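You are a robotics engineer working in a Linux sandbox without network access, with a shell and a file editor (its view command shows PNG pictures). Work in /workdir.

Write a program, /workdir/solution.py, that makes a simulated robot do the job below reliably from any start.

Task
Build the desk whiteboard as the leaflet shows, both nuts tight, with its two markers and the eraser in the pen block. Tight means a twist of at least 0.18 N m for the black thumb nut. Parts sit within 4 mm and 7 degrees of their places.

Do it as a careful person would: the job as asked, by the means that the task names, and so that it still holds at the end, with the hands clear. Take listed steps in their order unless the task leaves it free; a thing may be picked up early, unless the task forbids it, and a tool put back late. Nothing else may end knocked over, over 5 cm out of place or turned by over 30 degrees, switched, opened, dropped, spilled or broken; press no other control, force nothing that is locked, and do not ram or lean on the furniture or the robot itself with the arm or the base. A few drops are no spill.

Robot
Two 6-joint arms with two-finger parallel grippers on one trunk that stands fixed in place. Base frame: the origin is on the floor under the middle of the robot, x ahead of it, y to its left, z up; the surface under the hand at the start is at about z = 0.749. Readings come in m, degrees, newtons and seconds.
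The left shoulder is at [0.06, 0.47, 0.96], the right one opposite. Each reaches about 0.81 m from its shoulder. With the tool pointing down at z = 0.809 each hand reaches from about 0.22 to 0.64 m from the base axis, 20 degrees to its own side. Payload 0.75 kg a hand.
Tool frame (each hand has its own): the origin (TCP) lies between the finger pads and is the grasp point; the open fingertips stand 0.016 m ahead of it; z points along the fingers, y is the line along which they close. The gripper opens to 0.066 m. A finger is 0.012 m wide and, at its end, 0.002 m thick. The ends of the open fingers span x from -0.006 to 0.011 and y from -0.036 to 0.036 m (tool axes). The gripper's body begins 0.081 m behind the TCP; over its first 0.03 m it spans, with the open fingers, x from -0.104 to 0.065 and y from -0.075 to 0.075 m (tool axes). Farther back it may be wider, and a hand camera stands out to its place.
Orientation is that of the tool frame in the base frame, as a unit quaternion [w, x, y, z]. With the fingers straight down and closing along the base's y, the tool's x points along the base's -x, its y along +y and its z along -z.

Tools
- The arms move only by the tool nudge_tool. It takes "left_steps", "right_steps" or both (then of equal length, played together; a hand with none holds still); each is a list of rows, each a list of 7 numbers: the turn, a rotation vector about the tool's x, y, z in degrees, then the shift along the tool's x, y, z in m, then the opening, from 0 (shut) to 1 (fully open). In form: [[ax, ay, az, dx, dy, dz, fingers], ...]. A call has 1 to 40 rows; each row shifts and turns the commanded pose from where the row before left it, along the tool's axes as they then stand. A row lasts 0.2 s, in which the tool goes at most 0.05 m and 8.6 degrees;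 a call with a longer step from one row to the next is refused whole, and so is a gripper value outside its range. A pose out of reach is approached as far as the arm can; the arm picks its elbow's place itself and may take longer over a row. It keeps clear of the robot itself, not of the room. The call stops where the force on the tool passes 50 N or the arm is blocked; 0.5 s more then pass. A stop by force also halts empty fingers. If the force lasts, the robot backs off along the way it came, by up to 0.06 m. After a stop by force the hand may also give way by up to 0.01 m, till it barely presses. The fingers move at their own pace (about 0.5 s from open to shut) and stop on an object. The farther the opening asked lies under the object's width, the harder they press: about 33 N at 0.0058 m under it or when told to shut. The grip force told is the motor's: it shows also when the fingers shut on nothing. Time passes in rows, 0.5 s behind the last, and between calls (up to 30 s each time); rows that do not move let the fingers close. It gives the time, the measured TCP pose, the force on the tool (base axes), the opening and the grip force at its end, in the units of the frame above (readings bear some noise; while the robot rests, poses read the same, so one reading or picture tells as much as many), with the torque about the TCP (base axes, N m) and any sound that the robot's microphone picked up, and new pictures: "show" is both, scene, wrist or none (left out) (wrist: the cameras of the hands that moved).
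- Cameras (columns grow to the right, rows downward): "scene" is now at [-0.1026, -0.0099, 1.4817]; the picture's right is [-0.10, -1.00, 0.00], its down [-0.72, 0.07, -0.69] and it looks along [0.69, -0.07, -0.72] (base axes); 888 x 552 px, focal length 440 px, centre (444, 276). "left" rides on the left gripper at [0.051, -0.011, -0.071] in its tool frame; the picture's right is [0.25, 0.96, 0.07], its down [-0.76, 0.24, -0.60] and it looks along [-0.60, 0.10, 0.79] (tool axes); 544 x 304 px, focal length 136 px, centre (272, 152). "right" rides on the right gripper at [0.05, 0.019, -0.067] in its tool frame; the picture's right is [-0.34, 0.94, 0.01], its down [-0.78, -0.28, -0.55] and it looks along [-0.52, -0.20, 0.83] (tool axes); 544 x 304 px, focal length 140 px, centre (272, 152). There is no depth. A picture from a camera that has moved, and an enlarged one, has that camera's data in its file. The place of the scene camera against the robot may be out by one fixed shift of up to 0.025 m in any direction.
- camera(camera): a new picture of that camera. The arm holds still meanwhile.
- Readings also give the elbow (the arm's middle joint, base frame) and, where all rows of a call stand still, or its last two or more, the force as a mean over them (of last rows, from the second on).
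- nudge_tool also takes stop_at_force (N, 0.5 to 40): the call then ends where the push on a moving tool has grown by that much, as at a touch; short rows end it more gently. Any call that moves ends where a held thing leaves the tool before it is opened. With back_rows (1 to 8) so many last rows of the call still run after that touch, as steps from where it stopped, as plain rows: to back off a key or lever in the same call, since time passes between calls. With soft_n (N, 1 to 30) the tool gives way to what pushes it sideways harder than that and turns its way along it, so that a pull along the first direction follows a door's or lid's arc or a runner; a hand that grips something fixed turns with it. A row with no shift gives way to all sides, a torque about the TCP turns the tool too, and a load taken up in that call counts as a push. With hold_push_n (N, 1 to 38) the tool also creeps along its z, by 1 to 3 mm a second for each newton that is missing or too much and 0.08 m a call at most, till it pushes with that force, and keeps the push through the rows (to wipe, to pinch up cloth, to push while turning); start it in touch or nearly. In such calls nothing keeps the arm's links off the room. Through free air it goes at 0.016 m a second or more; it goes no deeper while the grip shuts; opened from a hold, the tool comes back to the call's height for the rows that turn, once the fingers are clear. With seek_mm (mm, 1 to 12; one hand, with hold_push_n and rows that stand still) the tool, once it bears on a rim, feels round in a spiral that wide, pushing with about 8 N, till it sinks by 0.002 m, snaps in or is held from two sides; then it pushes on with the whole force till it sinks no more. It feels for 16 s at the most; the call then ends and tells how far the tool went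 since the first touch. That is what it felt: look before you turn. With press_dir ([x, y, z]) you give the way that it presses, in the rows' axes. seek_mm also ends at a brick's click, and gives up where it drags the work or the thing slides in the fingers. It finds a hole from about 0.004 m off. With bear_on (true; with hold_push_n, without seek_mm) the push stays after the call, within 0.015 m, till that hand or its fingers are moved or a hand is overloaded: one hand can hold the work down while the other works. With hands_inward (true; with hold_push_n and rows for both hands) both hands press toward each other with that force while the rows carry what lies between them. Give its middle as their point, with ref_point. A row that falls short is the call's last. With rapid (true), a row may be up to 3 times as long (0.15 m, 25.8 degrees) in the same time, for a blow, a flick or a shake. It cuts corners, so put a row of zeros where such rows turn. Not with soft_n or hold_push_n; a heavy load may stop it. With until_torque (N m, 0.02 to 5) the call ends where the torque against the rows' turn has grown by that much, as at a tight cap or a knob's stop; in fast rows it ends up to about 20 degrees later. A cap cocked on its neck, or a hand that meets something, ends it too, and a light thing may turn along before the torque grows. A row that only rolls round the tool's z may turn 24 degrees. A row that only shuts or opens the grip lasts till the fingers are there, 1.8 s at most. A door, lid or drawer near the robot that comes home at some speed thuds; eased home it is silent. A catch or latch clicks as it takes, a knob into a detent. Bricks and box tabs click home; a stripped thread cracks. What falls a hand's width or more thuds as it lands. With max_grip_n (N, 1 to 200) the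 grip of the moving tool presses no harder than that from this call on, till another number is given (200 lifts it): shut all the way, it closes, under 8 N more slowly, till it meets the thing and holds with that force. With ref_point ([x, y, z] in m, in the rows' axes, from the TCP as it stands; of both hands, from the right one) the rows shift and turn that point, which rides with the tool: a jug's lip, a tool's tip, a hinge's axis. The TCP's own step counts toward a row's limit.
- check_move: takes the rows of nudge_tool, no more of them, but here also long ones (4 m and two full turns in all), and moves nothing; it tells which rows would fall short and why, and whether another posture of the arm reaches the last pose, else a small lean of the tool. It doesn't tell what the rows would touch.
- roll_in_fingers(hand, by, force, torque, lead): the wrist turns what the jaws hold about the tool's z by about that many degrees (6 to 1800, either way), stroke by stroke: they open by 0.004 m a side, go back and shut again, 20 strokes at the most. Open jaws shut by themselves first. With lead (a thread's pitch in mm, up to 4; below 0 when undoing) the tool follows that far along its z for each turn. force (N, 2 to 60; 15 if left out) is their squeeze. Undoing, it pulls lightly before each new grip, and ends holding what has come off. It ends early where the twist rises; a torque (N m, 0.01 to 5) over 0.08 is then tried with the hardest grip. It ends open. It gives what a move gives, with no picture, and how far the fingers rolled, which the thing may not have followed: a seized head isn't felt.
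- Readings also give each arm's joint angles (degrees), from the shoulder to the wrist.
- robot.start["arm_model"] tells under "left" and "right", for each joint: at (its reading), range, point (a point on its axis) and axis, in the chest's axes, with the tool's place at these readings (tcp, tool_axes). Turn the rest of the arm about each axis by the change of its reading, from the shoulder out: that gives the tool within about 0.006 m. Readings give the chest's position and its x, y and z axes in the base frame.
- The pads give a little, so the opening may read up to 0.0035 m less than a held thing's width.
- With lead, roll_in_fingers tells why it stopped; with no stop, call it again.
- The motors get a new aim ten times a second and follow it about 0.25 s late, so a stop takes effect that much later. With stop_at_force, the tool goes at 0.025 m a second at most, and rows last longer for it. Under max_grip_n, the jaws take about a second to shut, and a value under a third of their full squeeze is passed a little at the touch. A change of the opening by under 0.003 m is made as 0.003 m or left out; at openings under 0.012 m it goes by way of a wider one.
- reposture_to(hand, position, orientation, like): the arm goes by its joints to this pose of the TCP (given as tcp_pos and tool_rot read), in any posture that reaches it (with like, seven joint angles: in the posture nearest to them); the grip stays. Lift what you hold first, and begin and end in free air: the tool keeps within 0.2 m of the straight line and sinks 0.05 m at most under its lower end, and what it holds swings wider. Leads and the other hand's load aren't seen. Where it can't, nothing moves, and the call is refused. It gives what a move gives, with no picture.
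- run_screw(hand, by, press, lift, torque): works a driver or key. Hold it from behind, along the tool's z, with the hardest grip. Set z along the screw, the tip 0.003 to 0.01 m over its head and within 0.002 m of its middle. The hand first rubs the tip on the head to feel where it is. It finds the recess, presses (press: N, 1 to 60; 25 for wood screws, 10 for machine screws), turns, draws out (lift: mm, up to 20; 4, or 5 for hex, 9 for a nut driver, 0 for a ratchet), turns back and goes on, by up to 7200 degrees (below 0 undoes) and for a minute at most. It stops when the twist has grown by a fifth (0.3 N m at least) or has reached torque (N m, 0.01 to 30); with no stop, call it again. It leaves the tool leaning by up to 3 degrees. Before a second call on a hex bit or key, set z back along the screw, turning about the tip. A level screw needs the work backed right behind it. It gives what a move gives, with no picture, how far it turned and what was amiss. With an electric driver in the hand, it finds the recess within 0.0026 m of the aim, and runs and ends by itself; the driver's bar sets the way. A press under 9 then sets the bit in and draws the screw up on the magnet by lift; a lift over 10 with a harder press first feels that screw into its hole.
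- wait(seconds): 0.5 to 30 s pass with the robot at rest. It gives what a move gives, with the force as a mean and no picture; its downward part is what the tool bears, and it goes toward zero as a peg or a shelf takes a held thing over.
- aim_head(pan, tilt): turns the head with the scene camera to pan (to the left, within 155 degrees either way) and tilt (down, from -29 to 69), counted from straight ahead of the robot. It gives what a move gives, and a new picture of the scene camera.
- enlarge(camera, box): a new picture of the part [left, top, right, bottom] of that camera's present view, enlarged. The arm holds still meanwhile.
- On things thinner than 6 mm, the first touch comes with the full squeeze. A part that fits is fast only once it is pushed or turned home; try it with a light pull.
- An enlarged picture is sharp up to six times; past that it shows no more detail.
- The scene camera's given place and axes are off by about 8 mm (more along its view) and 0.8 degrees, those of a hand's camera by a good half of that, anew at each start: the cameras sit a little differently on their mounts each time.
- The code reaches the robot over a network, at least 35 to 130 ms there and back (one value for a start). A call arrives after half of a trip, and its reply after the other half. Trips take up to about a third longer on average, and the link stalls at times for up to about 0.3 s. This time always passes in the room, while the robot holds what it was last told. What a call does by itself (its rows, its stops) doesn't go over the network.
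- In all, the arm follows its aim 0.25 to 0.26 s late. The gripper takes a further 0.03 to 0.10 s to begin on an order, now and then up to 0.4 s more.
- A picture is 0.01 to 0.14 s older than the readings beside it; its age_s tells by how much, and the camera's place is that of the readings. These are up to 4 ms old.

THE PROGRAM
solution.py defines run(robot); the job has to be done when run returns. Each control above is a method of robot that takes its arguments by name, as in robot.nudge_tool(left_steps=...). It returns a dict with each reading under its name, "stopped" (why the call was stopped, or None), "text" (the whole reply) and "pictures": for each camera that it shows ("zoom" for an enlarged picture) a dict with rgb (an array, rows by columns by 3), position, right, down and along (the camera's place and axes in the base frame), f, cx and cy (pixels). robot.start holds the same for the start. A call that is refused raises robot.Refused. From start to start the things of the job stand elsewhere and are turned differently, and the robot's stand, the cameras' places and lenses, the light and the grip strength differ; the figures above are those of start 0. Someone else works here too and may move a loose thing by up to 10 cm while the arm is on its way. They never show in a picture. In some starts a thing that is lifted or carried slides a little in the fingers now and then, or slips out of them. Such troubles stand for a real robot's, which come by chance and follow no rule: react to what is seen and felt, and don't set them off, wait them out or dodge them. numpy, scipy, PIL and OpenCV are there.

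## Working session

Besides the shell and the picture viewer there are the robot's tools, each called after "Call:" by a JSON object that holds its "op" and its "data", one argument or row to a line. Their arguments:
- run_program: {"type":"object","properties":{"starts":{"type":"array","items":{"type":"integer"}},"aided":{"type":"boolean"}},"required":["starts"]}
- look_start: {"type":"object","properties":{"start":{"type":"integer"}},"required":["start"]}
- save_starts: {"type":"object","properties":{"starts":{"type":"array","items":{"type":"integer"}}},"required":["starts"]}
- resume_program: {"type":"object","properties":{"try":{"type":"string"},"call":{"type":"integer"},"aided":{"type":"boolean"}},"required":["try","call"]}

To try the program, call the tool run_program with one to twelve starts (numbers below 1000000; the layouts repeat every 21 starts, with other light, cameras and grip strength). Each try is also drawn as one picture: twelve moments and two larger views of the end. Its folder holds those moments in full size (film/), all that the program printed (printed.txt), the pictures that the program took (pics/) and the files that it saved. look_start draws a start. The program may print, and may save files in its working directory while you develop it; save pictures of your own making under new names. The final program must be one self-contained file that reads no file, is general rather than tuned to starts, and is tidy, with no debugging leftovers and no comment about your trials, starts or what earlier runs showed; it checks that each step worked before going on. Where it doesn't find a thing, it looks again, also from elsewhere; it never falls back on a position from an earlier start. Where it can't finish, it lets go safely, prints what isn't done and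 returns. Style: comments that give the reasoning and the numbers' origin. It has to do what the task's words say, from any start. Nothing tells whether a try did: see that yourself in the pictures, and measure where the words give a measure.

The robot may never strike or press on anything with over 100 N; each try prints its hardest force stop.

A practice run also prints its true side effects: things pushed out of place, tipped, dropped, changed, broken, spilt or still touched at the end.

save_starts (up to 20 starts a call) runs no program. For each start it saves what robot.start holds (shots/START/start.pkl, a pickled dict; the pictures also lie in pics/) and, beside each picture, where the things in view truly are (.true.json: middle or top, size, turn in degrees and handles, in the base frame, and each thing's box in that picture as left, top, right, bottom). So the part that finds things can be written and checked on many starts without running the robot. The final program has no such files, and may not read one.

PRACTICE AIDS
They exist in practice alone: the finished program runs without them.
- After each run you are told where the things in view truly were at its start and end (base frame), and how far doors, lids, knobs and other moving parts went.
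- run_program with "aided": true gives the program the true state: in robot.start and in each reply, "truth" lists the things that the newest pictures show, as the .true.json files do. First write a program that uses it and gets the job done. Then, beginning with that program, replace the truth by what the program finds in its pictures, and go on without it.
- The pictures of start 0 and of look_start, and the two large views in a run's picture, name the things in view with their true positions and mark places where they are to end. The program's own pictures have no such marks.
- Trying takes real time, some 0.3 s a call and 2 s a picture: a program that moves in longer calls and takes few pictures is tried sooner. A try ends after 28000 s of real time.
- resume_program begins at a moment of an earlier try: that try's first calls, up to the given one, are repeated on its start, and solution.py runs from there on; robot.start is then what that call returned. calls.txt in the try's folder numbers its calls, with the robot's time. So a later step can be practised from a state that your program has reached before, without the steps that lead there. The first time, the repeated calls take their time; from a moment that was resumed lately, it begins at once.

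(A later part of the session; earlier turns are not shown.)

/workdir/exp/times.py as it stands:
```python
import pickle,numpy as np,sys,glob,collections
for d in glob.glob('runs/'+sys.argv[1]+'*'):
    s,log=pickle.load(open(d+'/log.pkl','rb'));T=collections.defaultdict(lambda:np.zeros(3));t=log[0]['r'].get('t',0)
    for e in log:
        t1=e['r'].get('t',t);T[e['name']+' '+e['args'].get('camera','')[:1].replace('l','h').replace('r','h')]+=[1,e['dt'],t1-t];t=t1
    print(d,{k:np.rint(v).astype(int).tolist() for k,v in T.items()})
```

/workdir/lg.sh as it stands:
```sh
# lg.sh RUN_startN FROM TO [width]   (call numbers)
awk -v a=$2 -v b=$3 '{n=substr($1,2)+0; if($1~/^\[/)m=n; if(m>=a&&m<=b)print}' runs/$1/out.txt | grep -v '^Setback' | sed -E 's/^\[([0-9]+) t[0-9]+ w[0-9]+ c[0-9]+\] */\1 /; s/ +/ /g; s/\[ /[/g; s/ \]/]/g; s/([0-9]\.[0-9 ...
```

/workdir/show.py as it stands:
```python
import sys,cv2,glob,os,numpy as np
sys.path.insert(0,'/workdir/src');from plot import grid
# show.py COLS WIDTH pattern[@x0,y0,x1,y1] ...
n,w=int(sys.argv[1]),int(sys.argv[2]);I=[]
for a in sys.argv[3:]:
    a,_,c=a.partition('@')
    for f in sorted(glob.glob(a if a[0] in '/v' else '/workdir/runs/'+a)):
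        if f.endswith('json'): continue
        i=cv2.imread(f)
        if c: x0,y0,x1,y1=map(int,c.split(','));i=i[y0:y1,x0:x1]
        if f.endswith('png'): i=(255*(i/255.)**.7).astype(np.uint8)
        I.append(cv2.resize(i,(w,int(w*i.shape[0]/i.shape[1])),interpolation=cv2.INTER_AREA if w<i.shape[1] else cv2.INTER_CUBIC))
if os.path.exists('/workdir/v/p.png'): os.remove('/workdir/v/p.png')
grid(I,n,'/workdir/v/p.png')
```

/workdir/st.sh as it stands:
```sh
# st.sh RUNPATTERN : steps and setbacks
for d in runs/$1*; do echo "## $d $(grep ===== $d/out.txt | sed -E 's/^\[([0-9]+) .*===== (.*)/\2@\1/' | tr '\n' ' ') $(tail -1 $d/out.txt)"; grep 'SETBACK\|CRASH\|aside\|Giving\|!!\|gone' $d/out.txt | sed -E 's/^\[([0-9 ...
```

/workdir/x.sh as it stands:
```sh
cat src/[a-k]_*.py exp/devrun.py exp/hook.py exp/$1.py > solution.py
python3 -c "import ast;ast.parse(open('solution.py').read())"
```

```bash
cd /workdir && cat src/j_work.py
```

```text
# ----------------------------------------------------------------------------
# The handwork.
# ----------------------------------------------------------------------------
PITCH = 1.0         # of the studs' thread; a nut is down after some six turns
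EMPTY = 2.0         # fingers shut closer than this hold nothing: the thinnest parts read 5 mm
# How a part may be set down: where (x0, x1, y0, y1, z), the attitude that it is let go in, the one that it comes to
# rest in, and the cost. From the foot's plate or the sign's holder a nut can be taken with a flatter hand than from
# the board. And it rights itself from a tilt, which spares the hand a lean that it has no room for.
ON_BOARD, ON_PLATE, ON_HOLDER = (-200, 60, -300, 300, 0), (-50, -35, -135, 135, PLATE), (-188, -188, -178, -162, 14)
SETTINGS = [(ON_BOARD, R, R, 10 * (R is not STANDING)) for R in (STANDING, LYING, LYING.T, UPSIDE_DOWN)]
NUT_SETTINGS = ([(area, STANDING, STANDING, 0) for area in (ON_BOARD, ON_PLATE, ON_HOLDER)]
                + [(ON_BOARD, ry(30 * DEG), STANDING, 3), (ON_BOARD, LYING, LYING, 25)])
TIGHT = 0.21        # N m: the 0.18 that the task asks for, and the reading's usual error on top
FIRM = 0.3          # what the nuts are given where the pads grip well enough


def grip_doubt(arm, mm, degrees):
    """Between the fingertips a part can slide and swing, but hardly shift across them."""
    return doubt_about(arm.load, arm.hand.T @ pose(PAD), spread([mm, 0.6, mm], [0.5 * degrees, degrees, 0.3 * degrees]))


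class Builder:
    def __init__(self, cell):
        self.cell, self.done, self.job = cell, {}, None

    def log(self, arm, tag, job=None):  #DEV
        self.cell.robot.say("   ", tag, "err", tw(forward(arm.root, arm.planned), arm.hand.T), "F", np.round(arm.force), "M", arm.torque, "gap %.1f" % arm.gap, *(("h %.1f" % job.height(), "keys", ((job.keys(job.part.T) - job.keys(job.seat(job.height()))) @ self.cell.foot.T[:3, :3]).ravel()) if job else ()))  #DEV

    def holder(self, part):
        return next((arm for arm in self.cell.arms if arm.load is part), None)

    def close_on(self, arm, T, width, span):
        """Bring the open fingers from their stand-off round a part, and shut them."""
        def good():
            miss = twist_between(T, arm.hand.T)
            return norm(miss[:3] @ T[:3, :3] / (2.2, 1.5, 2.2)) < 1 and norm(miss[3:]) < 1.2 * DEG

        arm.follow(arm.line(back(T, 20)), 0.4)
        self.log(arm, "near")  #DEV
        arm.follow(arm.line(T, 6), 0.35)
        self.log(arm, "at")  #DEV
        if not good():
            arm.arrive(T, 6 * T[:3, 2], good, 3)
        globals().get("WIDTH", {})[arm.name] = width  #DEV
        arm.grip(0, max_grip_n=200)
        self.log(arm, "shut on %.1f" % width)  #DEV
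        if not max(width - 3.5, EMPTY) < arm.gap < span + 2.5:
            raise Setback(f"the {arm.name} fingers shut to {arm.gap:.1f} mm on a part of {width:.1f} mm")

    def take(self, plan):
        cell, part = self.cell, plan.part
        _, taking = plan.first_grip()
        if not taking:
            raise Setback(f"no grip on the {part.name} leads to its place")
        _, arm, q, grip, square, width, span, opening, _ = taking
        cell.park(cell.other(arm))
        arm.opening = opening
        globals().get("WIDTH", {})[arm.name] = 0  #DEV
        part.bad_grips.append(part.T @ grip)      # till it has proved good
        cell.go(arm, q)
        self.log(arm, "pre")  #DEV
        cell.robot.tag = "take"  #DEV
        before = part.T
        fit = cell.survey({part: lying_doubt(part, 1.2)},
                          [(arm.camera, None), (arm.camera, corners(part), 3), (cell.eye, corners(part), 5)])
        cell.robot.say("    moved", tw(before, part.T), "least %.2f" % fit.least_support(part))  #DEV
        if fit.least_support(part) < 0.38:
            part.T = before
            raise Setback(f"the {part.name} is no longer where it was")
        T = part.T @ grip
        self.close_on(arm, T, width, span)
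        part.attach(arm.hand)
        arm.load, arm.way_out = part, up(T, plan.job.lift)
        arm.follow(arm.line(arm.way_out, 6), 0.5)
        self.log(arm, "lifted")  #DEV
        if span > width + 1:
            # The gap tells how far the part has turned square to the fingers; the pads give by about 1 mm.
            turn = twist_between(part.local, inverse(square) @ grip @ part.local)
            part.local = twisted(part.local, np.clip((span - 1 - arm.gap) / (span - width), 0, 0.8) * turn)
            self.check_grip(arm, (3, 20))
        self.check_grip(arm)
        part.bad_grips, part.mirages = [], []

    def measure_load(self, arm, doubt, views, mates=()):
        """See how a part sits in the fingers; it may have slid."""
        part = arm.load
        before = part.local  #DEV
        for mm, degrees in ((5, 7), (14, 12)):
            fit = self.cell.survey({part: grip_doubt(arm, *doubt), **dict(mates)}, views, {part: grip_doubt(arm, mm, degrees)})
            self.cell.robot.say("    slid", tw(pose(PAD), part.local @ inverse(before) @ pose(PAD)), "least %.2f" % fit.least_support(part))  #DEV
            if arm.gap < EMPTY:
                raise Setback(f"the {part.name} has slipped out of the fingers")
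            if fit.least_support(part) > 0.38:
                return
        raise Setback(f"the {part.name} is not to be made out in the fingers")

    def check_grip(self, arm, doubt=(0.6, 3)):
        self.cell.robot.tag = "held"  #DEV
        self.measure_load(arm, doubt, [(arm.camera, corners(arm.load), 3), (self.cell.eye, corners(arm.load), 5)])

    def hand_over(self, plan, giver, grip, width, postures):
        cell, part, taker = self.cell, giver.load, self.cell.other(giver)
        cell.robot.say("  hand over", grip[:3, 3], "z", grip[:3, 2], "y", grip[:3, 1], np.rint(np.array(postures) / DEG).tolist())  #DEV
        cell.go(giver, postures[0])
        taker.opening = min(width + ROOMY, OPEN)
        globals().get("WIDTH", {})[taker.name] = 0  #DEV
        self.check_grip(giver)
        cell.go(taker, backward(taker.base, part.T @ plan.stand_off(grip, width), np.sign(postures[1][4])))
        self.log(taker, "pre")  #DEV
        cell.robot.tag = "over"  #DEV
        self.measure_load(giver, (1, 1), [(camera, corners(part), 4) for camera in (taker.camera, giver.camera, cell.eye)])
        self.close_on(taker, part.T @ grip, width, width)
        giver.note(cell.robot.wait(seconds=0.5))
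        taker.load = part
        self.let_go(plan, giver, taker.hand, ROOMY)
        cell.park(giver)
        self.check_grip(taker)

    def aim_at_seat(self, job, arm, mm, degrees):
        cell, part = self.cell, job.part
        spots = np.stack([job.keys(part.T), job.keys(job.seat(job.depth))], 1)
        spots = [spots] if np.ptp(spots, axis=0).max() < 100 else spots
        views = [(arm.camera, None)] + [(camera, around(s, 22), 6) for s in spots for camera in (arm.camera, cell.eye)
                                        if camera.lens.shows(s).any()]
        mates = [m.T for m in job.mates]  #DEV
        self.measure_load(arm, (mm, degrees), views, job.loose_mates())
        self.follow_posts()
        cell.robot.say("    mates", *[tw(T, m.T) for T, m in zip(mates, job.mates) if m in cell.parts])  #DEV

    def follow_posts(self):
        for job in self.done.values():
            if isinstance(job, SlatJob):
                job.part.T = job.seat(0)
            elif isinstance(job, PostJob):
                job.part.T = pose(job.seat(0)[:3, 3], job.part.T[:3, :3])

    def lower(self, job, arm, low, pitch):
        """Bring the part from over its place down to low over its seat."""
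        def tool(height, step=np.eye(4)):
            return job.guide(height, low, pitch) @ step @ inverse(job.part.local)

        def behind():
            return arm.hand.T[2, 3] - forward(arm.root, arm.planned)[2, 3]

        def inside():
            self.cell.robot.tag = "inside"  #DEV
            self.aim_at_seat(job, arm, 1.0, 1.5)
            self.log(arm, "inside?", job)  #DEV
            return job.height() < height + 3.5

        height = max(low, job.depth - 10)
        for again in range(3):
            way = job.entry(height, SIDES[again % 2])
            over = tool(way[0][0] + 7, way[0][1])
            arm.follow(arm.line(up(over, 8)) + arm.line(over, 5, up(over, 8)), 0.4)
            self.log(arm, "near", job)  #DEV
            self.cell.robot.tag = "near"  #DEV
            if again:
                self.cell.follow_foot()
            self.aim_at_seat(job, arm, 0.6, 0.6)
            arm.arrive(tool(*way[0]), -7 * EZ, lambda: job.sideways(way[0][1]) < 1)
            self.log(arm, "entry", job)  #DEV
            arm.follow([arm.posture(tool(*row)) for row in way[1:]])
            self.log(arm, "to %.0f" % height, job)  #DEV
            for radius in (2, 3, 4.5, 0):
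                entered = job.height() < height + 4.5 and inside()
                if entered or not radius:
                    break
                self.wiggle(arm, tool(height), radius)
                self.log(arm, "wiggle", job)  #DEV
            if entered and job.sideways() < 4:
                break
        else:
            raise Setback(f"the {job.part.name} does not go in")
        while height > low:
            heights = np.linspace(height, max(low, height - 20), 6)
            height = heights[-1]
            weak = {"max_grip_n": 4} if pitch and height < low + 60 else {}
            arm.follow([arm.posture(tool(h)) for h in heights[1:]], **weak)
            self.log(arm, "to %.0f" % height, job)  #DEV
            for radius in (2, 3, 4):
                if behind() < 3.5:
                    break
                self.wiggle(arm, tool(height + max(0, behind() - 6)), radius)
                arm.follow(arm.line(tool(height), 4))
                self.log(arm, "wiggle", job)  #DEV
            if behind() > 5 and height > low + 12:
                raise Setback(f"the {job.part.name} sticks on its way in")
        if low == 0 and not pitch:
            # Pressing from a leaning hand also pushes the foot along, so it is done only as far as needed.
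            arm.follow(arm.line(tool(-2.5), 4))
            if job.height() > 1.3:
                arm.follow(arm.line(tool(-job.PRESS), 4))
            self.log(arm, "pressed", job)  #DEV

    def wiggle(self, arm, T, radius):
        """Circle about a pose. A part that hangs on an edge of its lead-in then passes over its hole."""
        swell = np.minimum(1, 3 * np.sin(np.linspace(0, math.pi, 18)[1:]))
        arm.follow([arm.posture(shifted(T, radius * s * rz(0.8 * k) @ EX)) for k, s in enumerate(swell)])

    def insert(self, plan, arm, end):
        self.lower(plan.job, arm, *end)
        self.let_go(plan, arm, plan.job.bearer(), SNUG)
        self.cell.park(arm)

    def sits(self, job, height=0.0):
        """Whether the scene camera shows the part down at that height over its seat."""
        cell, part, mates = self.cell, job.part, job.loose_mates()
        cell.follow_foot()
        cell.robot.tag = "seated"  #DEV
        # It is looked for farther off only if it does not show in its place: a shadow may look much like it.
        for doubt in (spread([0.7, 0.7, 2], [0.7, 0.7, 0.4]), spread([0.7, 0.7, 15], [4, 1, 0.5])):
            part.T = job.seat(height)
            views = [(cell.eye, around(corners(part), 30))] + [(cell.eye, corners(mate)) for mate in mates]
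            support = cell.survey({part: doubt, **mates}, views).least_support(part)
            cell.robot.say("  seated", tw(job.seat(height), part.T), "h %.1f" % job.height(), "sup 0 least %.2f" % support)  #DEV
            if support > 0.42:
                break
        self.follow_posts()
        return support > 0.35 and job.height() < height + 3.5

    def let_go(self, plan, arm, bearer, wider):
        part, grip = arm.load, inverse(arm.load.local)
        away = inverse(grip) @ plan.stand_off(grip, arm.gap)
        part.attach(bearer)
        arm.load = None
        # Ease off first, or the hand would spring on as the fingers open.
        if arm.lag() > 3:
            arm.follow(arm.line(arm.hand.T))
        arm.way_out = forward(arm.root, arm.planned) @ away
        arm.grip(arm.gap + wider)
        self.log(arm, "open")  #DEV
        arm.follow(arm.line(arm.way_out, 10))

    def tighten(self, job):
        """Turn a nut down, stroke by stroke.

        The grip is a slip clutch, good for 0.01 to 0.02 N m per newton; it is raised till the twist is enough."""
        def stroke(rows, squeeze):
            postures = list(arm.posture(job.seat(height) @ swing[:rows]))
            arm.opening = 0.0 if squeeze else wide
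            arm.follow([arm.planned] + postures[1:], max_grip_n=squeeze or 200)
            torque, arm.opening = arm.torque[2], wide
            self.log(arm, "turns %d sq %.0f h %.1f twist %.2f" % (rows, squeeze, height, torque - idle.get(rows, torque)))  #DEV
            arm.follow([arm.planned] + postures[-2::-1], 0.2)
            return torque

        cell, nut, wide = self.cell, job.part, 26 * self.cell.scale + ROOMY
        measured, nut.T = nut.T, job.seat(-job.THREAD)
        arm, swing, q = best_swing(cell, nut, wide)
        cell.robot.say("  swing", arm.name, 8 * len(swing) - 8, "lean %.0f" % (math.acos(min(1, -swing[0][2, 2])) / DEG), np.rint(q / DEG))  #DEV
        nut.T, arm.opening = measured, wide
        cell.go(arm, q)
        arm.way_out = None
        idle, twists, squeeze, height, turns = {}, [0.0], 17.0, 0.0, 0.0
            if n % 6 == 0:
                cell.robot.tag = "nut"  #DEV
                cell.survey({nut: spread([0.3, 0.3, 2], 0.5), **job.loose_mates()},
                            [(arm.camera, None)] + [(camera, around(nut.middle, 35)) for camera in (arm.camera, cell.eye)])
                height = job.height()
                arm.follow(arm.line(job.seat(height) @ swing[0]), 0.4)
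            # Slipping fingers work the nut out sideways, so once it is down the strokes are short.
            down = twists[-1] > 0.1 or turns > job.THREAD / PITCH + 3
            rows = min(5, len(swing)) if down else len(swing)
            if rows not in idle:
                idle[rows] = stroke(rows, 0)       # open fingers show how much of the torque is the joints' friction
            if down and twists[-1] < FIRM:
                squeeze *= 1.25
            twists.append(stroke(rows, squeeze) - idle[rows])
            turn = (rows - 1) * SWING_STEP / 360
            turns, height = turns + turn, max(height - PITCH * turn, -job.THREAD)
            nut.T = job.seat(height)
            # The gripper gives out at about 33 N, so past 60 there have been three strokes with all its force.
            if min(twists[-2:]) > FIRM or squeeze > 60:
                break
        arm.follow(arm.line(back(forward(arm.root, arm.planned))))
        cell.park(arm)
        if sorted(twists[-4:])[-2] < TIGHT or not self.sits(job, -job.THREAD):
            raise Setback("the nut does not come tight")

    def bring(self, plan):
        cell, part = self.cell, plan.part
        if not self.holder(part):
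            self.take(plan)
        for _ in range(7):
            arm = self.holder(part)
            cost, q, end = plan.rate_building(arm, plan.grips.turns @ inverse(part.local), arm.gap)
            k = np.argmin(cost + 0.3 * np.abs(q - arm.planned).max(1))
            cell.robot.say("  build", arm.name, "%.1f" % cost[k], "end", end[k], np.rint(q[k] / DEG))  #DEV
            if not cost[k] < plan.building[cell.other(arm)].min() + 9:
                onward = plan.onward(arm, inverse(part.local), arm.gap, True)
                if onward[0] < cost[k] + 3:
                    self.hand_over(plan, arm, *onward[1:])
                    continue
                if cost[k] == np.inf:
                    break
            part.local = part.local @ inverse(plan.grips.turns[k])
            cell.park(cell.other(arm))
            cell.go(arm, q[k])
            cell.robot.tag = "hover"  #DEV
            before = corners(part) - arm.hand.T[:3, 3]
            self.aim_at_seat(plan.job, arm, 1.5, 2.5)
            # If it has slid on the way, the hand may no longer have room to put it in.
            slid = np.abs(corners(part) - arm.hand.T[:3, 3] - before).max() > 4
            cost, _, ends = plan.rate_building(arm, inverse(part.local)[None], arm.gap)
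            if not slid or cost[0] < np.inf:
                return self.insert(plan, arm, ends[0] if slid else end[k])
        raise Setback(f"the {part.name} can't be put in as it is held")

    def free_spots(self, part, area, R):
        """A few poses (board's frame, nominal sizes) at which the part rests in that area with room about it."""
        cell, (x0, x1, y0, y1, z) = self.cell, area
        xyz = RANDOM.uniform((x0, y0, z), (x1, y1, z), (1500, 3)) - EZ * (part.shape.corners @ R[2]).min() / cell.scale
        places = poses(xyz, about(2, RANDOM.uniform(-math.pi, math.pi, len(xyz))) @ R)
        T = cell.board.T @ poses(cell.scale * xyz, places[:, :3, :3])
        middles, axes, halves = cell.obstacles(without=[part])
        higher = middles[:, 2] + (np.abs(axes[:, 2]) * halves).sum(1) > cell.spot(0, 0, z + 1)[2]
        room = clearance(placed(T, part.shape.hulls), (middles[higher], axes[higher], halves[higher]), 40)
        # Both arms reach best straight ahead of the robot, at about 0.4 m.
        dislike = np.where(room > 8, 4000 / np.maximum(room, 1) + np.linalg.norm(T[:, :2, 3] - (400, 0), axis=1), np.inf)
        for _ in range(6):
            k = np.argmin(dislike)
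            if dislike[k] < np.inf:
                yield places[k]
            dislike += 100 * (np.linalg.norm(xyz - xyz[k], axis=1) < 50)

    def set_aside(self, part, later=None):
        """Set a part down on a free spot, if possible one from which the plan later is easy."""
        cell, arm, before = self.cell, self.holder(part), part.local
        best = np.inf, None, None
        for area, R, rest, dislike in NUT_SETTINGS if part.recipe is nut_shape else SETTINGS:
            for place in self.free_spots(part, area, R):
                if best[0] < 16:
                    break
                plan = Plan(cell, RestJob(cell, part, [cell.board], place))
                cost = plan.rate_building(arm, plan.grips.turns @ inverse(before), arm.gap)[0].min() if arm else plan.outlook()
                cell.robot.say("    spot", place[:3, 3], "%.1f" % cost)  #DEV
                T = up(plan.job.seat(0) @ pose(R=R.T @ rest), (part.shape.corners @ R[2]).min() - (part.shape.corners @ rest[2]).min())
                if later and cost < np.inf:
                    part.T = T
                    cost, part.local = cost + min(later.outlook(), 50), before
                best = min(best, (cost + dislike, plan, T), key=lambda option: option[0])
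        cost, plan, T = best
        cell.robot.say("  aside", part.name, "%.1f" % cost, plan and plan.job.place[:3, 2:].T.ravel())  #DEV
        if plan:
            self.bring(plan)
            part.T, part.sways = T, True
        return bool(plan)

    def shove(self, plan):
        """Push one end of a lying part round with the shut fingertips, if that promises a better grip on it."""
        cell, part, before, options = self.cell, plan.part, plan.part.T, []
        hull, R = core(part), leaning_down(60, 1500)[:, None]
        middle, half = apply(before, hull[:3]), before[:3, hull[3:].argmax()] * hull[3:].max()
        for end, side in itertools.product(SIDES, SIDES):
            push = side * unit(np.cross(EZ, end * half))
            touch = middle + 0.8 * end * half - push * (np.abs(push @ before[:3, :3]) @ hull[3:])
            way = poses(touch + np.outer((-20, -30, 20, 10), push) + np.outer((45, 4, 4, 45), EZ) - R @ PAD, R.repeat(4, 1))
            clear = clearance(hand_boxes(way[:, 1], 0), boxes_of([part])) > 3
            # A rod that is pushed near one end turns about a point a little past its middle.
            part.T = after = turned_about(np.eye(4), middle - 0.4 * end * half, rz(side * 28 / (1.2 * norm(half)))) @ before
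            later = min(plan.outlook(), 50) + 30 * (clearance(placed(up(after, 2), part.shape.hulls), plan.fixed)[0] < -1)
            # Of two ways, the one towards the board's middle is the safer.
            later, part.T = later + 3 * push @ unit(middle - cell.board.middle), before
            for arm in cell.arms:
                cost, q = rate(arm, way, 0, plan.fixed)
                cost = np.where(clear, 0.3 * cost + later, np.inf)
                options.append((cost.min(), arm, q[cost.argmin()], way[cost.argmin()], after))
        cost, arm, q, way, after = min(options, key=lambda option: option[0])
        if not cost < plan.outlook():
            return False
        cell.robot.say("  shove", [round(o[0], 1) for o in options], way[2, :3, 3] - way[1, :3, 3], way[0, :3, 2])  #DEV
        cell.park(cell.other(arm))
        cell.go(arm, q)
        cell.survey({}, [(arm.camera, None)])
        globals().get("WIDTH", {})[arm.name] = 0  #DEV
        arm.grip(3)
        for T in way[1:]:
            arm.follow(arm.line(T, 5))
            self.log(arm, "shoving")  #DEV
        part.T, part.sways = after, True
        cell.park(arm)
        return True

    def fetch(self, name):
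        """The plan for a step, with the loose part that is the easiest to have for it."""
        cell = self.cell
        kind, Kind, mates, place = STEPS[name]
        mates = [self.done[mate].part for mate in mates] or [cell.foot]
        parts = [p for p in cell.parts if p.name == kind and p.parent is cell.board]
        if self.job:
            parts = [self.job.part]
        if not any(p.found for p in parts):
            seek(cell, parts[0], 10)
        plans = [Plan(cell, Kind(cell, p, mates, place)) for p in parts if p.found]
        if not plans:
            raise Setback(f"the {kind} is not to be found")
        plan = min(plans, key=Plan.outlook) if len(plans) > 1 else plans[0]
        inspect(cell, plan.part)
        return plan

    def build_in(self, plan):
        self.job, job, part = plan.job, plan.job, plan.part
        if job.sideways() < 4:
            # An earlier try has left it on its way in, or in its place after all.
            if job.height() < 3:
                return part.attach(job.bearer())
            job.lift += max(job.depth - job.height(), 0)
        # A nut is too small for two hands at once: it changes hands by way of the board. Other parts do so in need.
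        most = 14 if part.recipe is nut_shape else 40
        for _ in range(3):
            extent = np.ptp(corners(part), axis=0)
            awkward = extent[2] < extent.max() / 2 and all(taking.cost > 11 for taking in plan.takings())
            if not (awkward and self.shove(plan) or plan.first_grip()[0] > most and self.set_aside(part, plan)):
                break
            inspect(self.cell, part)
            most += 8
        return self.bring(plan)

    def step(self, name):
        """One try at a step of the leaflet, from where the last try has left it."""
        cell = self.cell
        for arm in cell.arms:
            cell.park(arm)
        look_again(cell)
        if self.job is None or self.job.part.parent is cell.board:
            self.build_in(self.fetch(name))
        elif self.holder(self.job.part):
            self.bring(Plan(cell, self.job))
        job = self.job
        job.part.sways = True
        if not self.sits(job):
            job.part.attach(cell.board)
            raise Setback(f"the {job.part.name} is not in its place")
        if isinstance(job, NutJob):
            self.tighten(job)
        job.part.sways = not isinstance(job, BlockJob)
        self.done[name], self.job = job, None

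    def clear_the_back(self):
        """Fetch what lies behind the foot, where the frame will bar the way to it."""
        cell = self.cell
        for part in cell.parts:
            x, y, _ = apply(inverse(cell.foot.T), part.middle)
            if self.holder(part):
                self.set_aside(part)
            elif part.found and x > FRAME_X and abs(y) < 175:
                inspect(cell, part)
                self.set_aside(part)

    def recover(self):
        """After a setback: get the hands into free air. A hand that still has its part keeps it."""
        cell = self.cell
        cell.read_arms()
        for arm in cell.arms:
            if arm.load and (arm.gap < EMPTY or arm.load.parent is not arm.hand):
                if arm.load.parent is arm.hand:
                    arm.load.attach(cell.board)
                    arm.load.found = False
                arm.load = None
        for arm in sorted(cell.arms, key=lambda arm: bool(arm.load)):
            if arm.lost_track:
                arm.reposture(arm.q)
            if arm.gap > arm.opening + 0.5:
                arm.grip(0 if arm.load else arm.gap + SNUG, max_grip_n=200)
            way_out, arm.way_out = arm.way_out, None
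            if way_out is not None:
                arm.follow(arm.line(way_out))
            if not arm.load:
                cell.park(arm)

    def persist(self, action, tries=7):
        troubles = (Setback, self.cell.robot.Refused)
        for n in range(tries):
            try:
                if n:
                    self.recover()
                # What has failed twice in the same grip is set down and taken anew.
                for arm in self.cell.arms:
                    if n in (2, 4) and arm.load:
                        self.set_aside(arm.load)
                return action()
            except troubles as trouble:
                print("Setback:", trouble)
                self.cell.robot.say("SETBACK", trouble, " < ".join("%s:%d" % (f.name, f.lineno) for f in traceback.extract_tb(trouble.__traceback__)[::-1]))  #DEV
                if n == tries - 1:
                    raise
```

```bash
cd /workdir && sh x.sh full && df -h /workdir | tail -1
```

```text
/dev/vda        252G  5.6G   76G   7% /
```

Call:
{"op": "run_program", "data": {
  "starts": [109,110]
}}

```text
start 109: the program ran to its end; ended at 1669 s after 1222 calls; force stops 0; side effects: none; picture: runs/029_start109/film.png
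truly, at the start (base frame, m): grooved post middle [0.466, 0.411, 0.858], turned -92.0 degrees; grooved post middle [0.391, 0.428, 0.858], turned -84.0 degrees; cross rail middle [0.387, 0.364, 0.772], turned -169.0 degrees; cork strip middle [0.435, -0.145, 0.773], turned -174.0 degrees; cross rail middle [0.379, 0.319, 0.772], turned -169.0 degrees; white panel middle [0.442, -0.205, 0.805], turned 173.0 degrees; top bar middle [0.4, 0.282, 0.772], turned -169.0 degrees; yellow sign middle [0.388, -0.098, 0.773], turned -82.0 degrees; pen block middle [0.315, 0.1, 0.77], turned 92.0 degrees; slim blue marker middle [0.317, 0.419, 0.812], turned -157.0 degrees; slim red marker middle [0.258, 0.413, 0.812], turned 164.0 degrees; green eraser middle [0.277, -0.186, 0.769], turned -142.0 degrees; black thumb nut middle [0.25, 0.042, 0.755], turned -61.0 degrees; black thumb nut middle [0.513, -0.072, 0.764], turned 87.0 degrees; framing board middle [0.408, 0.104, 0.766], turned -84.0 degrees; memo board foot middle [0.463, 0.11, 0.776], turned -84.0 degrees
truly, at the end (base frame, m): grooved post middle [0.484, 0.225, 0.873], turned 94.0 degrees; grooved post middle [0.508, 0.004, 0.873], turned -86.0 degrees; cross rail middle [0.496, 0.114, 0.847], turned -84.0 degrees; cork strip middle [0.496, 0.114, 0.825], turned 96.0 degrees; cross rail middle [0.496, 0.115, 0.802], turned -84.0 degrees; white panel middle [0.496, 0.115, 0.902], turned -84.0 degrees; top bar middle [0.496, 0.114, 0.957], turned 96.0 degrees; yellow sign middle [0.495, 0.113, 0.97], turned -84.0 degrees; pen block middle [0.43, 0.107, 0.784], turned -84.0 degrees; slim blue marker middle [0.424, 0.159, 0.827], turned 11.0 degrees; slim red marker middle [0.428, 0.122, 0.827], turned -16.0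 degrees; green eraser middle [0.434, 0.071, 0.801], turned 96.0 degrees; black thumb nut middle [0.484, 0.227, 0.969], turned 180.0 degrees; black thumb nut middle [0.508, 0.002, 0.969], turned -127.0 degrees; small whiteboard middle [0.543, 0.662, 0.752], turned -81.0 degrees

start 110: the program ran to its end; ended at 1631 s after 1229 calls; force stops 0; side effects: mb bar is still touched; picture: runs/029_start110/film.png
truly, at the start (base frame, m): grooved post middle [0.592, 0.334, 0.859], turned 176.0 degrees; grooved post middle [0.513, 0.339, 0.859], turned 174.0 degrees; cross rail middle [0.488, 0.292, 0.768], turned 180.0 degrees; cork strip middle [0.461, -0.273, 0.768], turned -164.0 degrees; cross rail middle [0.486, 0.232, 0.768], turned 1.0 degrees; white panel middle [0.451, -0.337, 0.803], turned 176.0 degrees; top bar middle [0.497, 0.182, 0.767], turned -169.0 degrees; yellow sign middle [0.52, -0.297, 0.769], turned 175.0 degrees; pen block middle [0.316, 0.042, 0.765], turned -95.0 degrees; slim blue marker middle [0.369, 0.348, 0.81], turned 80.0 degrees; slim red marker middle [0.434, 0.344, 0.81], turned -84.0 degrees; green eraser middle [0.4, -0.131, 0.767], turned -31.0 degrees; black thumb nut middle [0.48, -0.228, 0.758], turned 9.0 degrees; black thumb nut middle [0.43, 0.092, 0.758], turned 130.0 degrees; framing board middle [0.471, -0.006, 0.76], turned -94.0 degrees; memo board foot middle [0.531, -0.009, 0.772], turned -94.0 degrees
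truly, at the end (base frame, m): grooved post middle [0.56, -0.136, 0.875], turned -94.0 degrees; grooved post middle [0.572, 0.112, 0.875], turned 86.0 degrees; cross rail middle [0.531, -0.372, 0.758], turned -6.0 degrees; cork strip middle [0.567, -0.009, 0.823], turned 88.0 degrees; cross rail middle [0.565, -0.012, 0.799], turned -94.0 degrees; white panel middle [0.569, -0.014, 0.893], turned 86.0 degrees; top bar middle [0.568, -0.011, 1.023], turned 88.0 degrees; yellow sign middle [0.52, -0.297, 0.769], turned 175.0 degrees; pen block middle [0.316, 0.042, 0.765], turned -95.0 degrees; slim blue marker middle [0.369, 0.349, 0.81], turned 80.0 degrees; slim red marker middle [0.434, 0.345, 0.81], turned -84.0 degrees; green eraser middle [0.4, -0.13, 0.767], turned -31.0 degrees; black thumb nut middle [0.481, -0.228, 0.758], turned 9.0 degrees; black thumb nut middle [0.43, 0.092, 0.758], turned 130.0 degrees; memo board foot middle [0.53, -0.01, 0.772], turned -94.0 degrees; framing board middle [0.471, -0.005, 0.76], turned -94.0 degrees
```

```bash
cd /workdir && sh st.sh 029 200 30
```

```text
## runs/029_start109 left post@80 right post@138 lower rail@194 cork@272 upper rail@361 panel@427 bar@521 sign@579 left nut@632 right nut@763 block@970 eraser@1056 blue marker@1111 red marker@1165  [1222 t1669 w3415 c139] END
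## runs/029_start110 left post@80 right post@139 lower rail@216 cork@346 upper rail@467 panel@569 bar@739  [1228 t1631 w3491 c170] END
398 SETBACK it found no way there; nothing moved _answer < call < call < call < reposture < travel < go < bring < build_in
401 SETBACK the left hand is caught on something go < park
404 aside cork inf None
556 !! nudge_tool ['heard: thud']
659 SETBACK the panel is not in its place step
837 SETBACK the bar does not go in lower < insert < bring < build_in
897 SETBACK the bar does not go in lower < insert < bring
900 aside bar inf None
953 SETBACK the bar does not go in lower < insert < bring
1017 SETBACK the bar does not go in lower < insert < bring
1020 aside bar inf None
1075 SETBACK the bar does not go in lower < insert < bring
1137 SETBACK the bar does not go in lower < insert < bring
1224 SETBACK the bar does not go in lower < insert < bring
Giving up, as the bar does not go in. Not done: bar, sign, left nut, right nut, block, eraser, blue marker, red marker
1228 aside bar inf None
```

View /workdir/runs/029_start109/film.png

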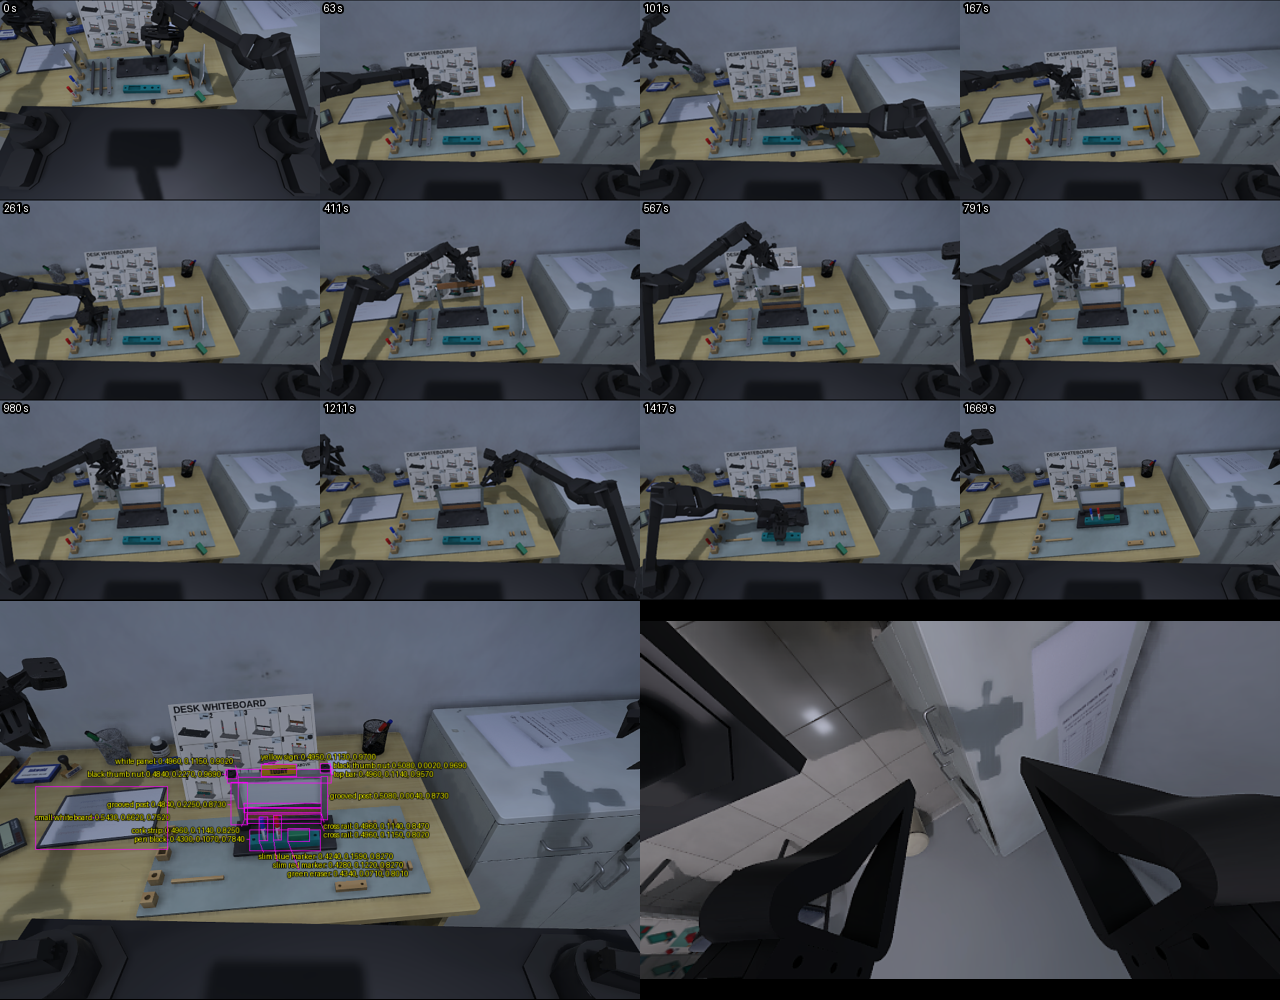

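```bash
cd /workdir && python3 exp/times.py 029_start109; nproc; uptime; sh lg.sh 029_start110 380 412 200
```

```text
runs/029_start109 {'reposture_to ': [6, 7, 6], 'nudge_tool ': [445, 2601, 1439], 'aim_head ': [1, 2, 1], 'camera s': [1, 1, 0], 'enlarge s': [313, 273, 0], 'camera h': [126, 83, 0], 'enlarge h': [158, 89, 0], 'wait ': [172, 229, 222]}
2
 12:55:08 up  5:48,  0 users,  load average: 0.29, 0.17, 0.11
383 crept
387 usual 0.8 221 rare 0.8 221 merit 71.7 71.7 [0.0 0.0 -0.0 -0.0 -0.0 -0.0]
387 fit survey over sup 0.7 541 cork 0.8 221 trim[-0.8 0.7 -2.0 -0.0 0.2 -0.2] trim[0.6 -0.4 -0.9 0.0 0.2 0.0]
387 slid [0.0 0.0 -0.1 -0.0 -0.0 -0.0] least 0.83
388 near err [-1.7 0.1 0.4 0.1 -0.0 -0.1] F [-6. 12. 1.] gap 49.8
389 at err [0.0 -0.3 -0.0 -0.0 0.0 -0.0] F [-7. 11. 2.] gap 49.8
390 shut on 34.6 err [0.1 -0.5 -0.0 0.0 -0.1 -0.1] F [-5. 9. 2.] gap 33.3
392 open err [1.4 2.1 -3.7 -0.3 -0.0 0.0] F [4. 4. 7.] gap 19.9
397 usual 0.9 187 rare 0.9 187 merit 54.2 54.3 [-0.1 -0. 0.0 -0.0 -0. 0.0]
397 fit survey held sup 0.8 323 cork 0.9 187 trim[-0.8 0.5 -2.2 0. 0.3 -0.2]
397 slid [-0.0 0.6 0.1 0.1 -0.1 0.2] least 0.82
397 build left 3.6 end [24. 0.2] [-52. 40. 79. 126. 43. -45.]
398 SETBACK it found no way there; nothing moved _answer:54 < call:68 < call:2758 < call:2838 < reposture:1055 < travel:1068 < go:1374 < bring:2499 < build_in:2618 < step:2627 < <lambda>:2719 < persis
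401 SETBACK the left hand is caught on something go:1345 < park:1386 < step:2624 < <lambda>:2719 < persist:2682
404 spot [-198.1 -79.1 0.] inf
404 spot [57.3 -183.0 0.] inf
404 spot [-186.9 -241.6 0.] inf
404 spot [-198.1 -79.1 0.] inf
404 spot [-29.6 -193.1 0.] inf
404 spot [-86.9 -1.9 0.] inf
404 spot [-171.5 9.4 35.] inf
404 spot [-171.5 9.4 35.] inf
404 spot [-183.5 -87.0 35.] inf
404 spot [-39.2 -178.1 35.] inf
404 spot [-171.5 9.4 35.] inf
404 spot [-183.5 -87.0 35.] inf
404 aside cork inf None
411 foot [-0.0 -0.0 0.0] [-0.3 -0.6 -0.2] 0.7 197
411 build left 3.6 end [24. 0.2] [-52. 40. 79. 126. 43. -45.]
```

```bash
cd /workdir && sh lg.sh 029_start110 467 570 200
```

```text
467 fit survey seated sup 0.6 1810 cork 0.4 242 post 0.6 353 post 0.5 378
467 seated [-0.8 0.4 -3.6 0.6 -0.5 -0.2] h -2.3 sup 0 least 0.46
467 ===== upper rail
473 foot [0.3 -0.0 0.0] [-0.4 -0.6 -0.2] 0.7 193
476 fit survey look sup 0.7 272 trim[-0.6 0.3 -0.3 0.0 -0.2 0.1]
480 fit inspect rail sup 0.7 332 [64, 33] least 0.626 hand 0.741 [0.8 0.5 -0.6 0.5 0.1 0.0]
480 plan rail direct inf take 1.2 build [3.0 2.9] best 11.3 left [0. -19.7 6.9] z [0. 0. -1.] y [1. 0. -0.] span 14
480 plan rail direct inf take 1.2 build [3.0 2.9] best 11.4 left [0. -19.7 6.9] z [0. -0. -1.] y [1. -0. 0.] span 14
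481 pre err [0.4 0.4 -0.3 -0.1 -0.1 -0.0] F [3. -1. 4.] gap 30.5
485 fit survey take sup 0.7 1241 rail 0.7 224 trim[-0.0 -0.0 0.1 -0.0 -0.2 0.0]
485 moved [0.0 -0.1 0.3 0.3 0.1 0.0] least 0.68
486 near err [-1.3 1.9 -0.6 0.0 0.3 0.0] F [-3. 2. 4.] gap 30.5
487 at err [0.5 -0.2 0.8 -0.1 -0.0 0.0] F [2. -2. 4.] gap 30.5
488 shut on 13.9 err [0.5 -0.1 0.5 -0.0 -0.0 0.0] F [4. -1. 4.] gap 12.9
489 lifted err [0. -2.0 -0. 0.3 -0.2 -0.0] F [4. -1. -8.] gap 12.9
492 usual 0.7 124 rare 0.7 124 merit 90.9 92.0 [-1.5 -0. 0.3 0.1 -0.8 0.3]
492 fit survey held sup 0.8 961 rail 0.7 124 trim[0.1 -0.0 0.1 -0.1 -0.2 0.0]
492 slid [-0.4 0.1 0.1 0.1 -0.0 -0.0] least 0.61
492 build left inf end [0. 0.] [0. 0. 0. 0. 0. 0.]
492 hand over [9.1 47.7 6.9] z [-0.8 -0.5 0.] y [0. 0. 1.] [[-65.0, 10.0, 77.0, 35.0, 60.0, 136.0], [36.0, 10.0, 83.0, 70.0, 49.0, -32.0]]
497 crept
500 usual 0.7 160 rare 0.7 159 merit 90.5 92.2 [0.6 0.1 1.1 0.2 0.2 0.1]
500 fit survey held sup 0.6 640 rail 0.7 160 trim[1.0 0.9 0.0 -0.0 0.1 0.0]
500 slid [0.1 0.0 0.7 1.1 -0.3 0.1] least 0.71
501 pre err [2.4 -0.7 -0.6 -0.2 -0.4 0.0] F [-10. -7. -4.] gap 28.8
505 crept
509 usual 0.7 195 rare 0.7 196 merit 123.4 123.9 [0.1 0.0 0.2 0.1 -0.0 -0.0]
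509 fit survey over sup 0.6 783 rail 0.7 195 trim[1.0 1.0 0.2 -0.0 0.1 0.0] trim[0.7 -1.4 -1.6 0.1 -0.0 0.1]
509 slid [0.1 0.0 0.4 0.0 0.0 0.0] least 0.67
510 near err [0.2 -0.2 -2.1 0.0 -0.2 0.2] F [-10. -9. -4.] gap 28.8
511 at err [-1.1 -0.1 -0.2 -0.2 0.0 0.3] F [-11. -10. -4.] gap 28.8
512 shut on 13.9 err [-0.1 0.8 -0.2 -0.2 0.0 0.0] F [-4. -4. 0.] gap 12.9
514 open err [0.6 -0.4 -1.5 0.0 -0.2 -0.1] F [7. -15. 6.] gap 27.7
519 usual 0.8 169 rare 0.8 169 merit 69.9 69.7 [0.1 0.0 0.0 -0.0 -0.0 -0.0]
519 fit survey held sup 0.6 690 rail 0.8 169 trim[0.4 -1.3 -1.5 0.1 -0.0 0.1]
519 slid [0.1 -0.3 -0.0 -0.2 -0.0 -0.0] least 0.72
519 build right 2.9 end [16. 0.2] [46. 33. 95. -151. 41. -113.]
526 crept
531 usual 0.7 215 rare 0.8 218 merit 92.9 97.3 [0.8 -0.3 0.6 3.3 0.1 1.8]
531 fit survey hover sup 0.6 432 rail 0.7 215 post 0.6 186 post 0.0 3 trim[-0.4 0.2 -0.8 0.0 -0.0 0.0]
531 slid [-0.1 -0.4 0.4 -0.1 -0.1 0.1] least 0.71
531 mates [-0. 0. -0. -0.2 1. -0.0] [-0. -0. 0. 0.0 0.0 0.]
532 near err [1.2 1.3 -3.2 -0.2 -0.2 0.2] F [1. 0. 4.] gap 12.9 h 139.5 keys [0.4 -0.4 -13.6 1.4 -0.0 0.0]
537 usual 0.6 215 rare 0.7 214 merit 111.2 125.4 [-0.0 -0.6 1.0 3.0 0.3 1.8]
537 fit survey near sup 0.6 522 rail 0.7 214 post 0.8 182 post 0.6 21 trim[-0.1 0.0 -1.1 0.0 -0.0 0.0]
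537 slid [-0.5 -0.6 2.1 3.0 0.5 1.8] least 0.70
537 mates [0. 0. 0. -0.2 1.1 -0.3] [0. 0. 0. 0.7 0.1 0.0]
538 arrive [0.8 0.7 -1.2 -0.0 0.1 0.2] bias [-0.0 0.3 -0.3 -0.4 -0.1 0.0]
539 arrive [1.0 -0.6 1.0 -0.0 -0.1 0.2] bias [-0.1 0.3 -0.3 -0.6 -0.1 0.1]
540 arrive [-0.1 0.8 -0.5 0.0 -0.1 0.0] bias [-0.1 0.3 -0.3 -0.6 -0.0 0.1]
540 entry err [-0.1 0.8 -0.5 0.0 -0.1 0.0] F [-0. 1. 5.] gap 12.9 h 134.9 keys [-0.3 -0.9 -12.5 -0.2 -0.5 0.1]
541 to 109 err [0.4 -0.5 0.1 -0.2 0.2 -0.1] F [1. 1. 4.] gap 12.9 h 109.4 keys [0.7 -0.6 -0.8 0.3 -0.6 0.0]
546 usual 0.7 215 rare 0.7 216 merit 136.9 137.9 [0.0 0.0 -0.2 0.2 0.5 0.5]
546 fit survey inside sup 0.6 586 rail 0.7 215 post 0.8 186 post 0.8 54 trim[-0.2 0.1 -1.7 0.0 0.0 0.0]
546 slid [0.0 -0.2 0.2 0.3 -0.0 0.3] least 0.57
546 mates [0. 0. 0. 0. 0.0 0.0] [0. 0. 0. -0.0 -0.2 0.1]
546 inside? err [0.4 -0.6 0.0 -0.1 0.1 -0.1] F [1. 1. 4.] gap 12.9 h 108.3 keys [0.8 -0.5 -0.3 0.8 -0.5 0.0]
547 to 89 err [-1.7 0.2 -0.9 -0.3 0.0 0.0] F [-7. -5. 5.] gap 12.9 h 88.5 keys [-1.7 0.1 -1.2 -1.7 0.1 0.0]
548 to 69 err [-0.4 0.4 1.6 -0.2 -0.1 -0.0] F [-8. -7. 5.] gap 13.7 h 71.1 keys [-0.4 0.3 -1.0 -0.5 0.3 0.0]
549 to 49 err [-0.6 0.7 3.0 0.2 -0.4 -0.1] F [-9. -8. 5.] gap 13.7 h 52.9 keys [-0.4 0.6 0.0 -0.7 0.6 -0.9]
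550 to 29 err [0.1 0.8 6.3 0.6 -0.4 -0.3] F [-9. -8. 7.] gap 13.7 h 37.3 keys [0.9 0.8 0.0 -0.2 0.9 -2.4]
552 wiggle err [-1.1 1.4 1.1 -0.0 -0.1 0.0] F [-8. -6. 3.] gap 13.7 h 30.3 keys [-1.3 1.4 0.0 -1.2 1.4 0.0]
553 to 16 err [-1.9 1.9 0.2 -0.3 -0.1 0.2] F [-9. -8. 3.] gap 13.7 h 16.6 keys [-2.7 1.8 -1.1 -1.6 1.8 0.0]
554 open err [-0.9 0.4 -1.0 -0.3 -0.0 0.0] F [-9. -7. 5.] gap 23.0
556 !! nudge_tool ['heard: thud']
557 foot [-0.3 0.0 -0.0] [-0.7 -0.5 -0.2] 0.8 366
561 crept
565 fit survey seated sup 0.7 2049 rail 0.4 423 post 0.9 367 post 0.7 384
565 seated [0.5 0.1 1.8 1.4 -1.4 -0.4] h 4.9 sup 0 least 0.30
569 fit survey seated sup 0.7 2032 rail 0.5 418 post 0.9 371 post 0.7 392
569 seated [-0.1 -0.3 -5.4 1.9 1.2 0.1] h -1.7 sup 0 least 0.37
569 ===== panel
```

```bash
cd /workdir && ls runs/029_start110/fit | awk -F_ '$1>=440 && $1<=570' | tr '\n' ' '; python3 show.py 1 1400 '029_start110/fit/0546*'
```

```text
0445_survey_inside.jpg 0467_survey_seated.jpg 0476_survey_look.jpg 0480_inspect_rail.jpg 0485_survey_take.jpg 0492_survey_held.jpg 0500_survey_held.jpg 0509_survey_over.jpg 0519_survey_held.jpg 0531_survey_hover.jpg 0537_survey_near.jpg 0546_survey_inside.jpg 0565_survey_seated.jpg 0569_survey_seated.jpg 
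```

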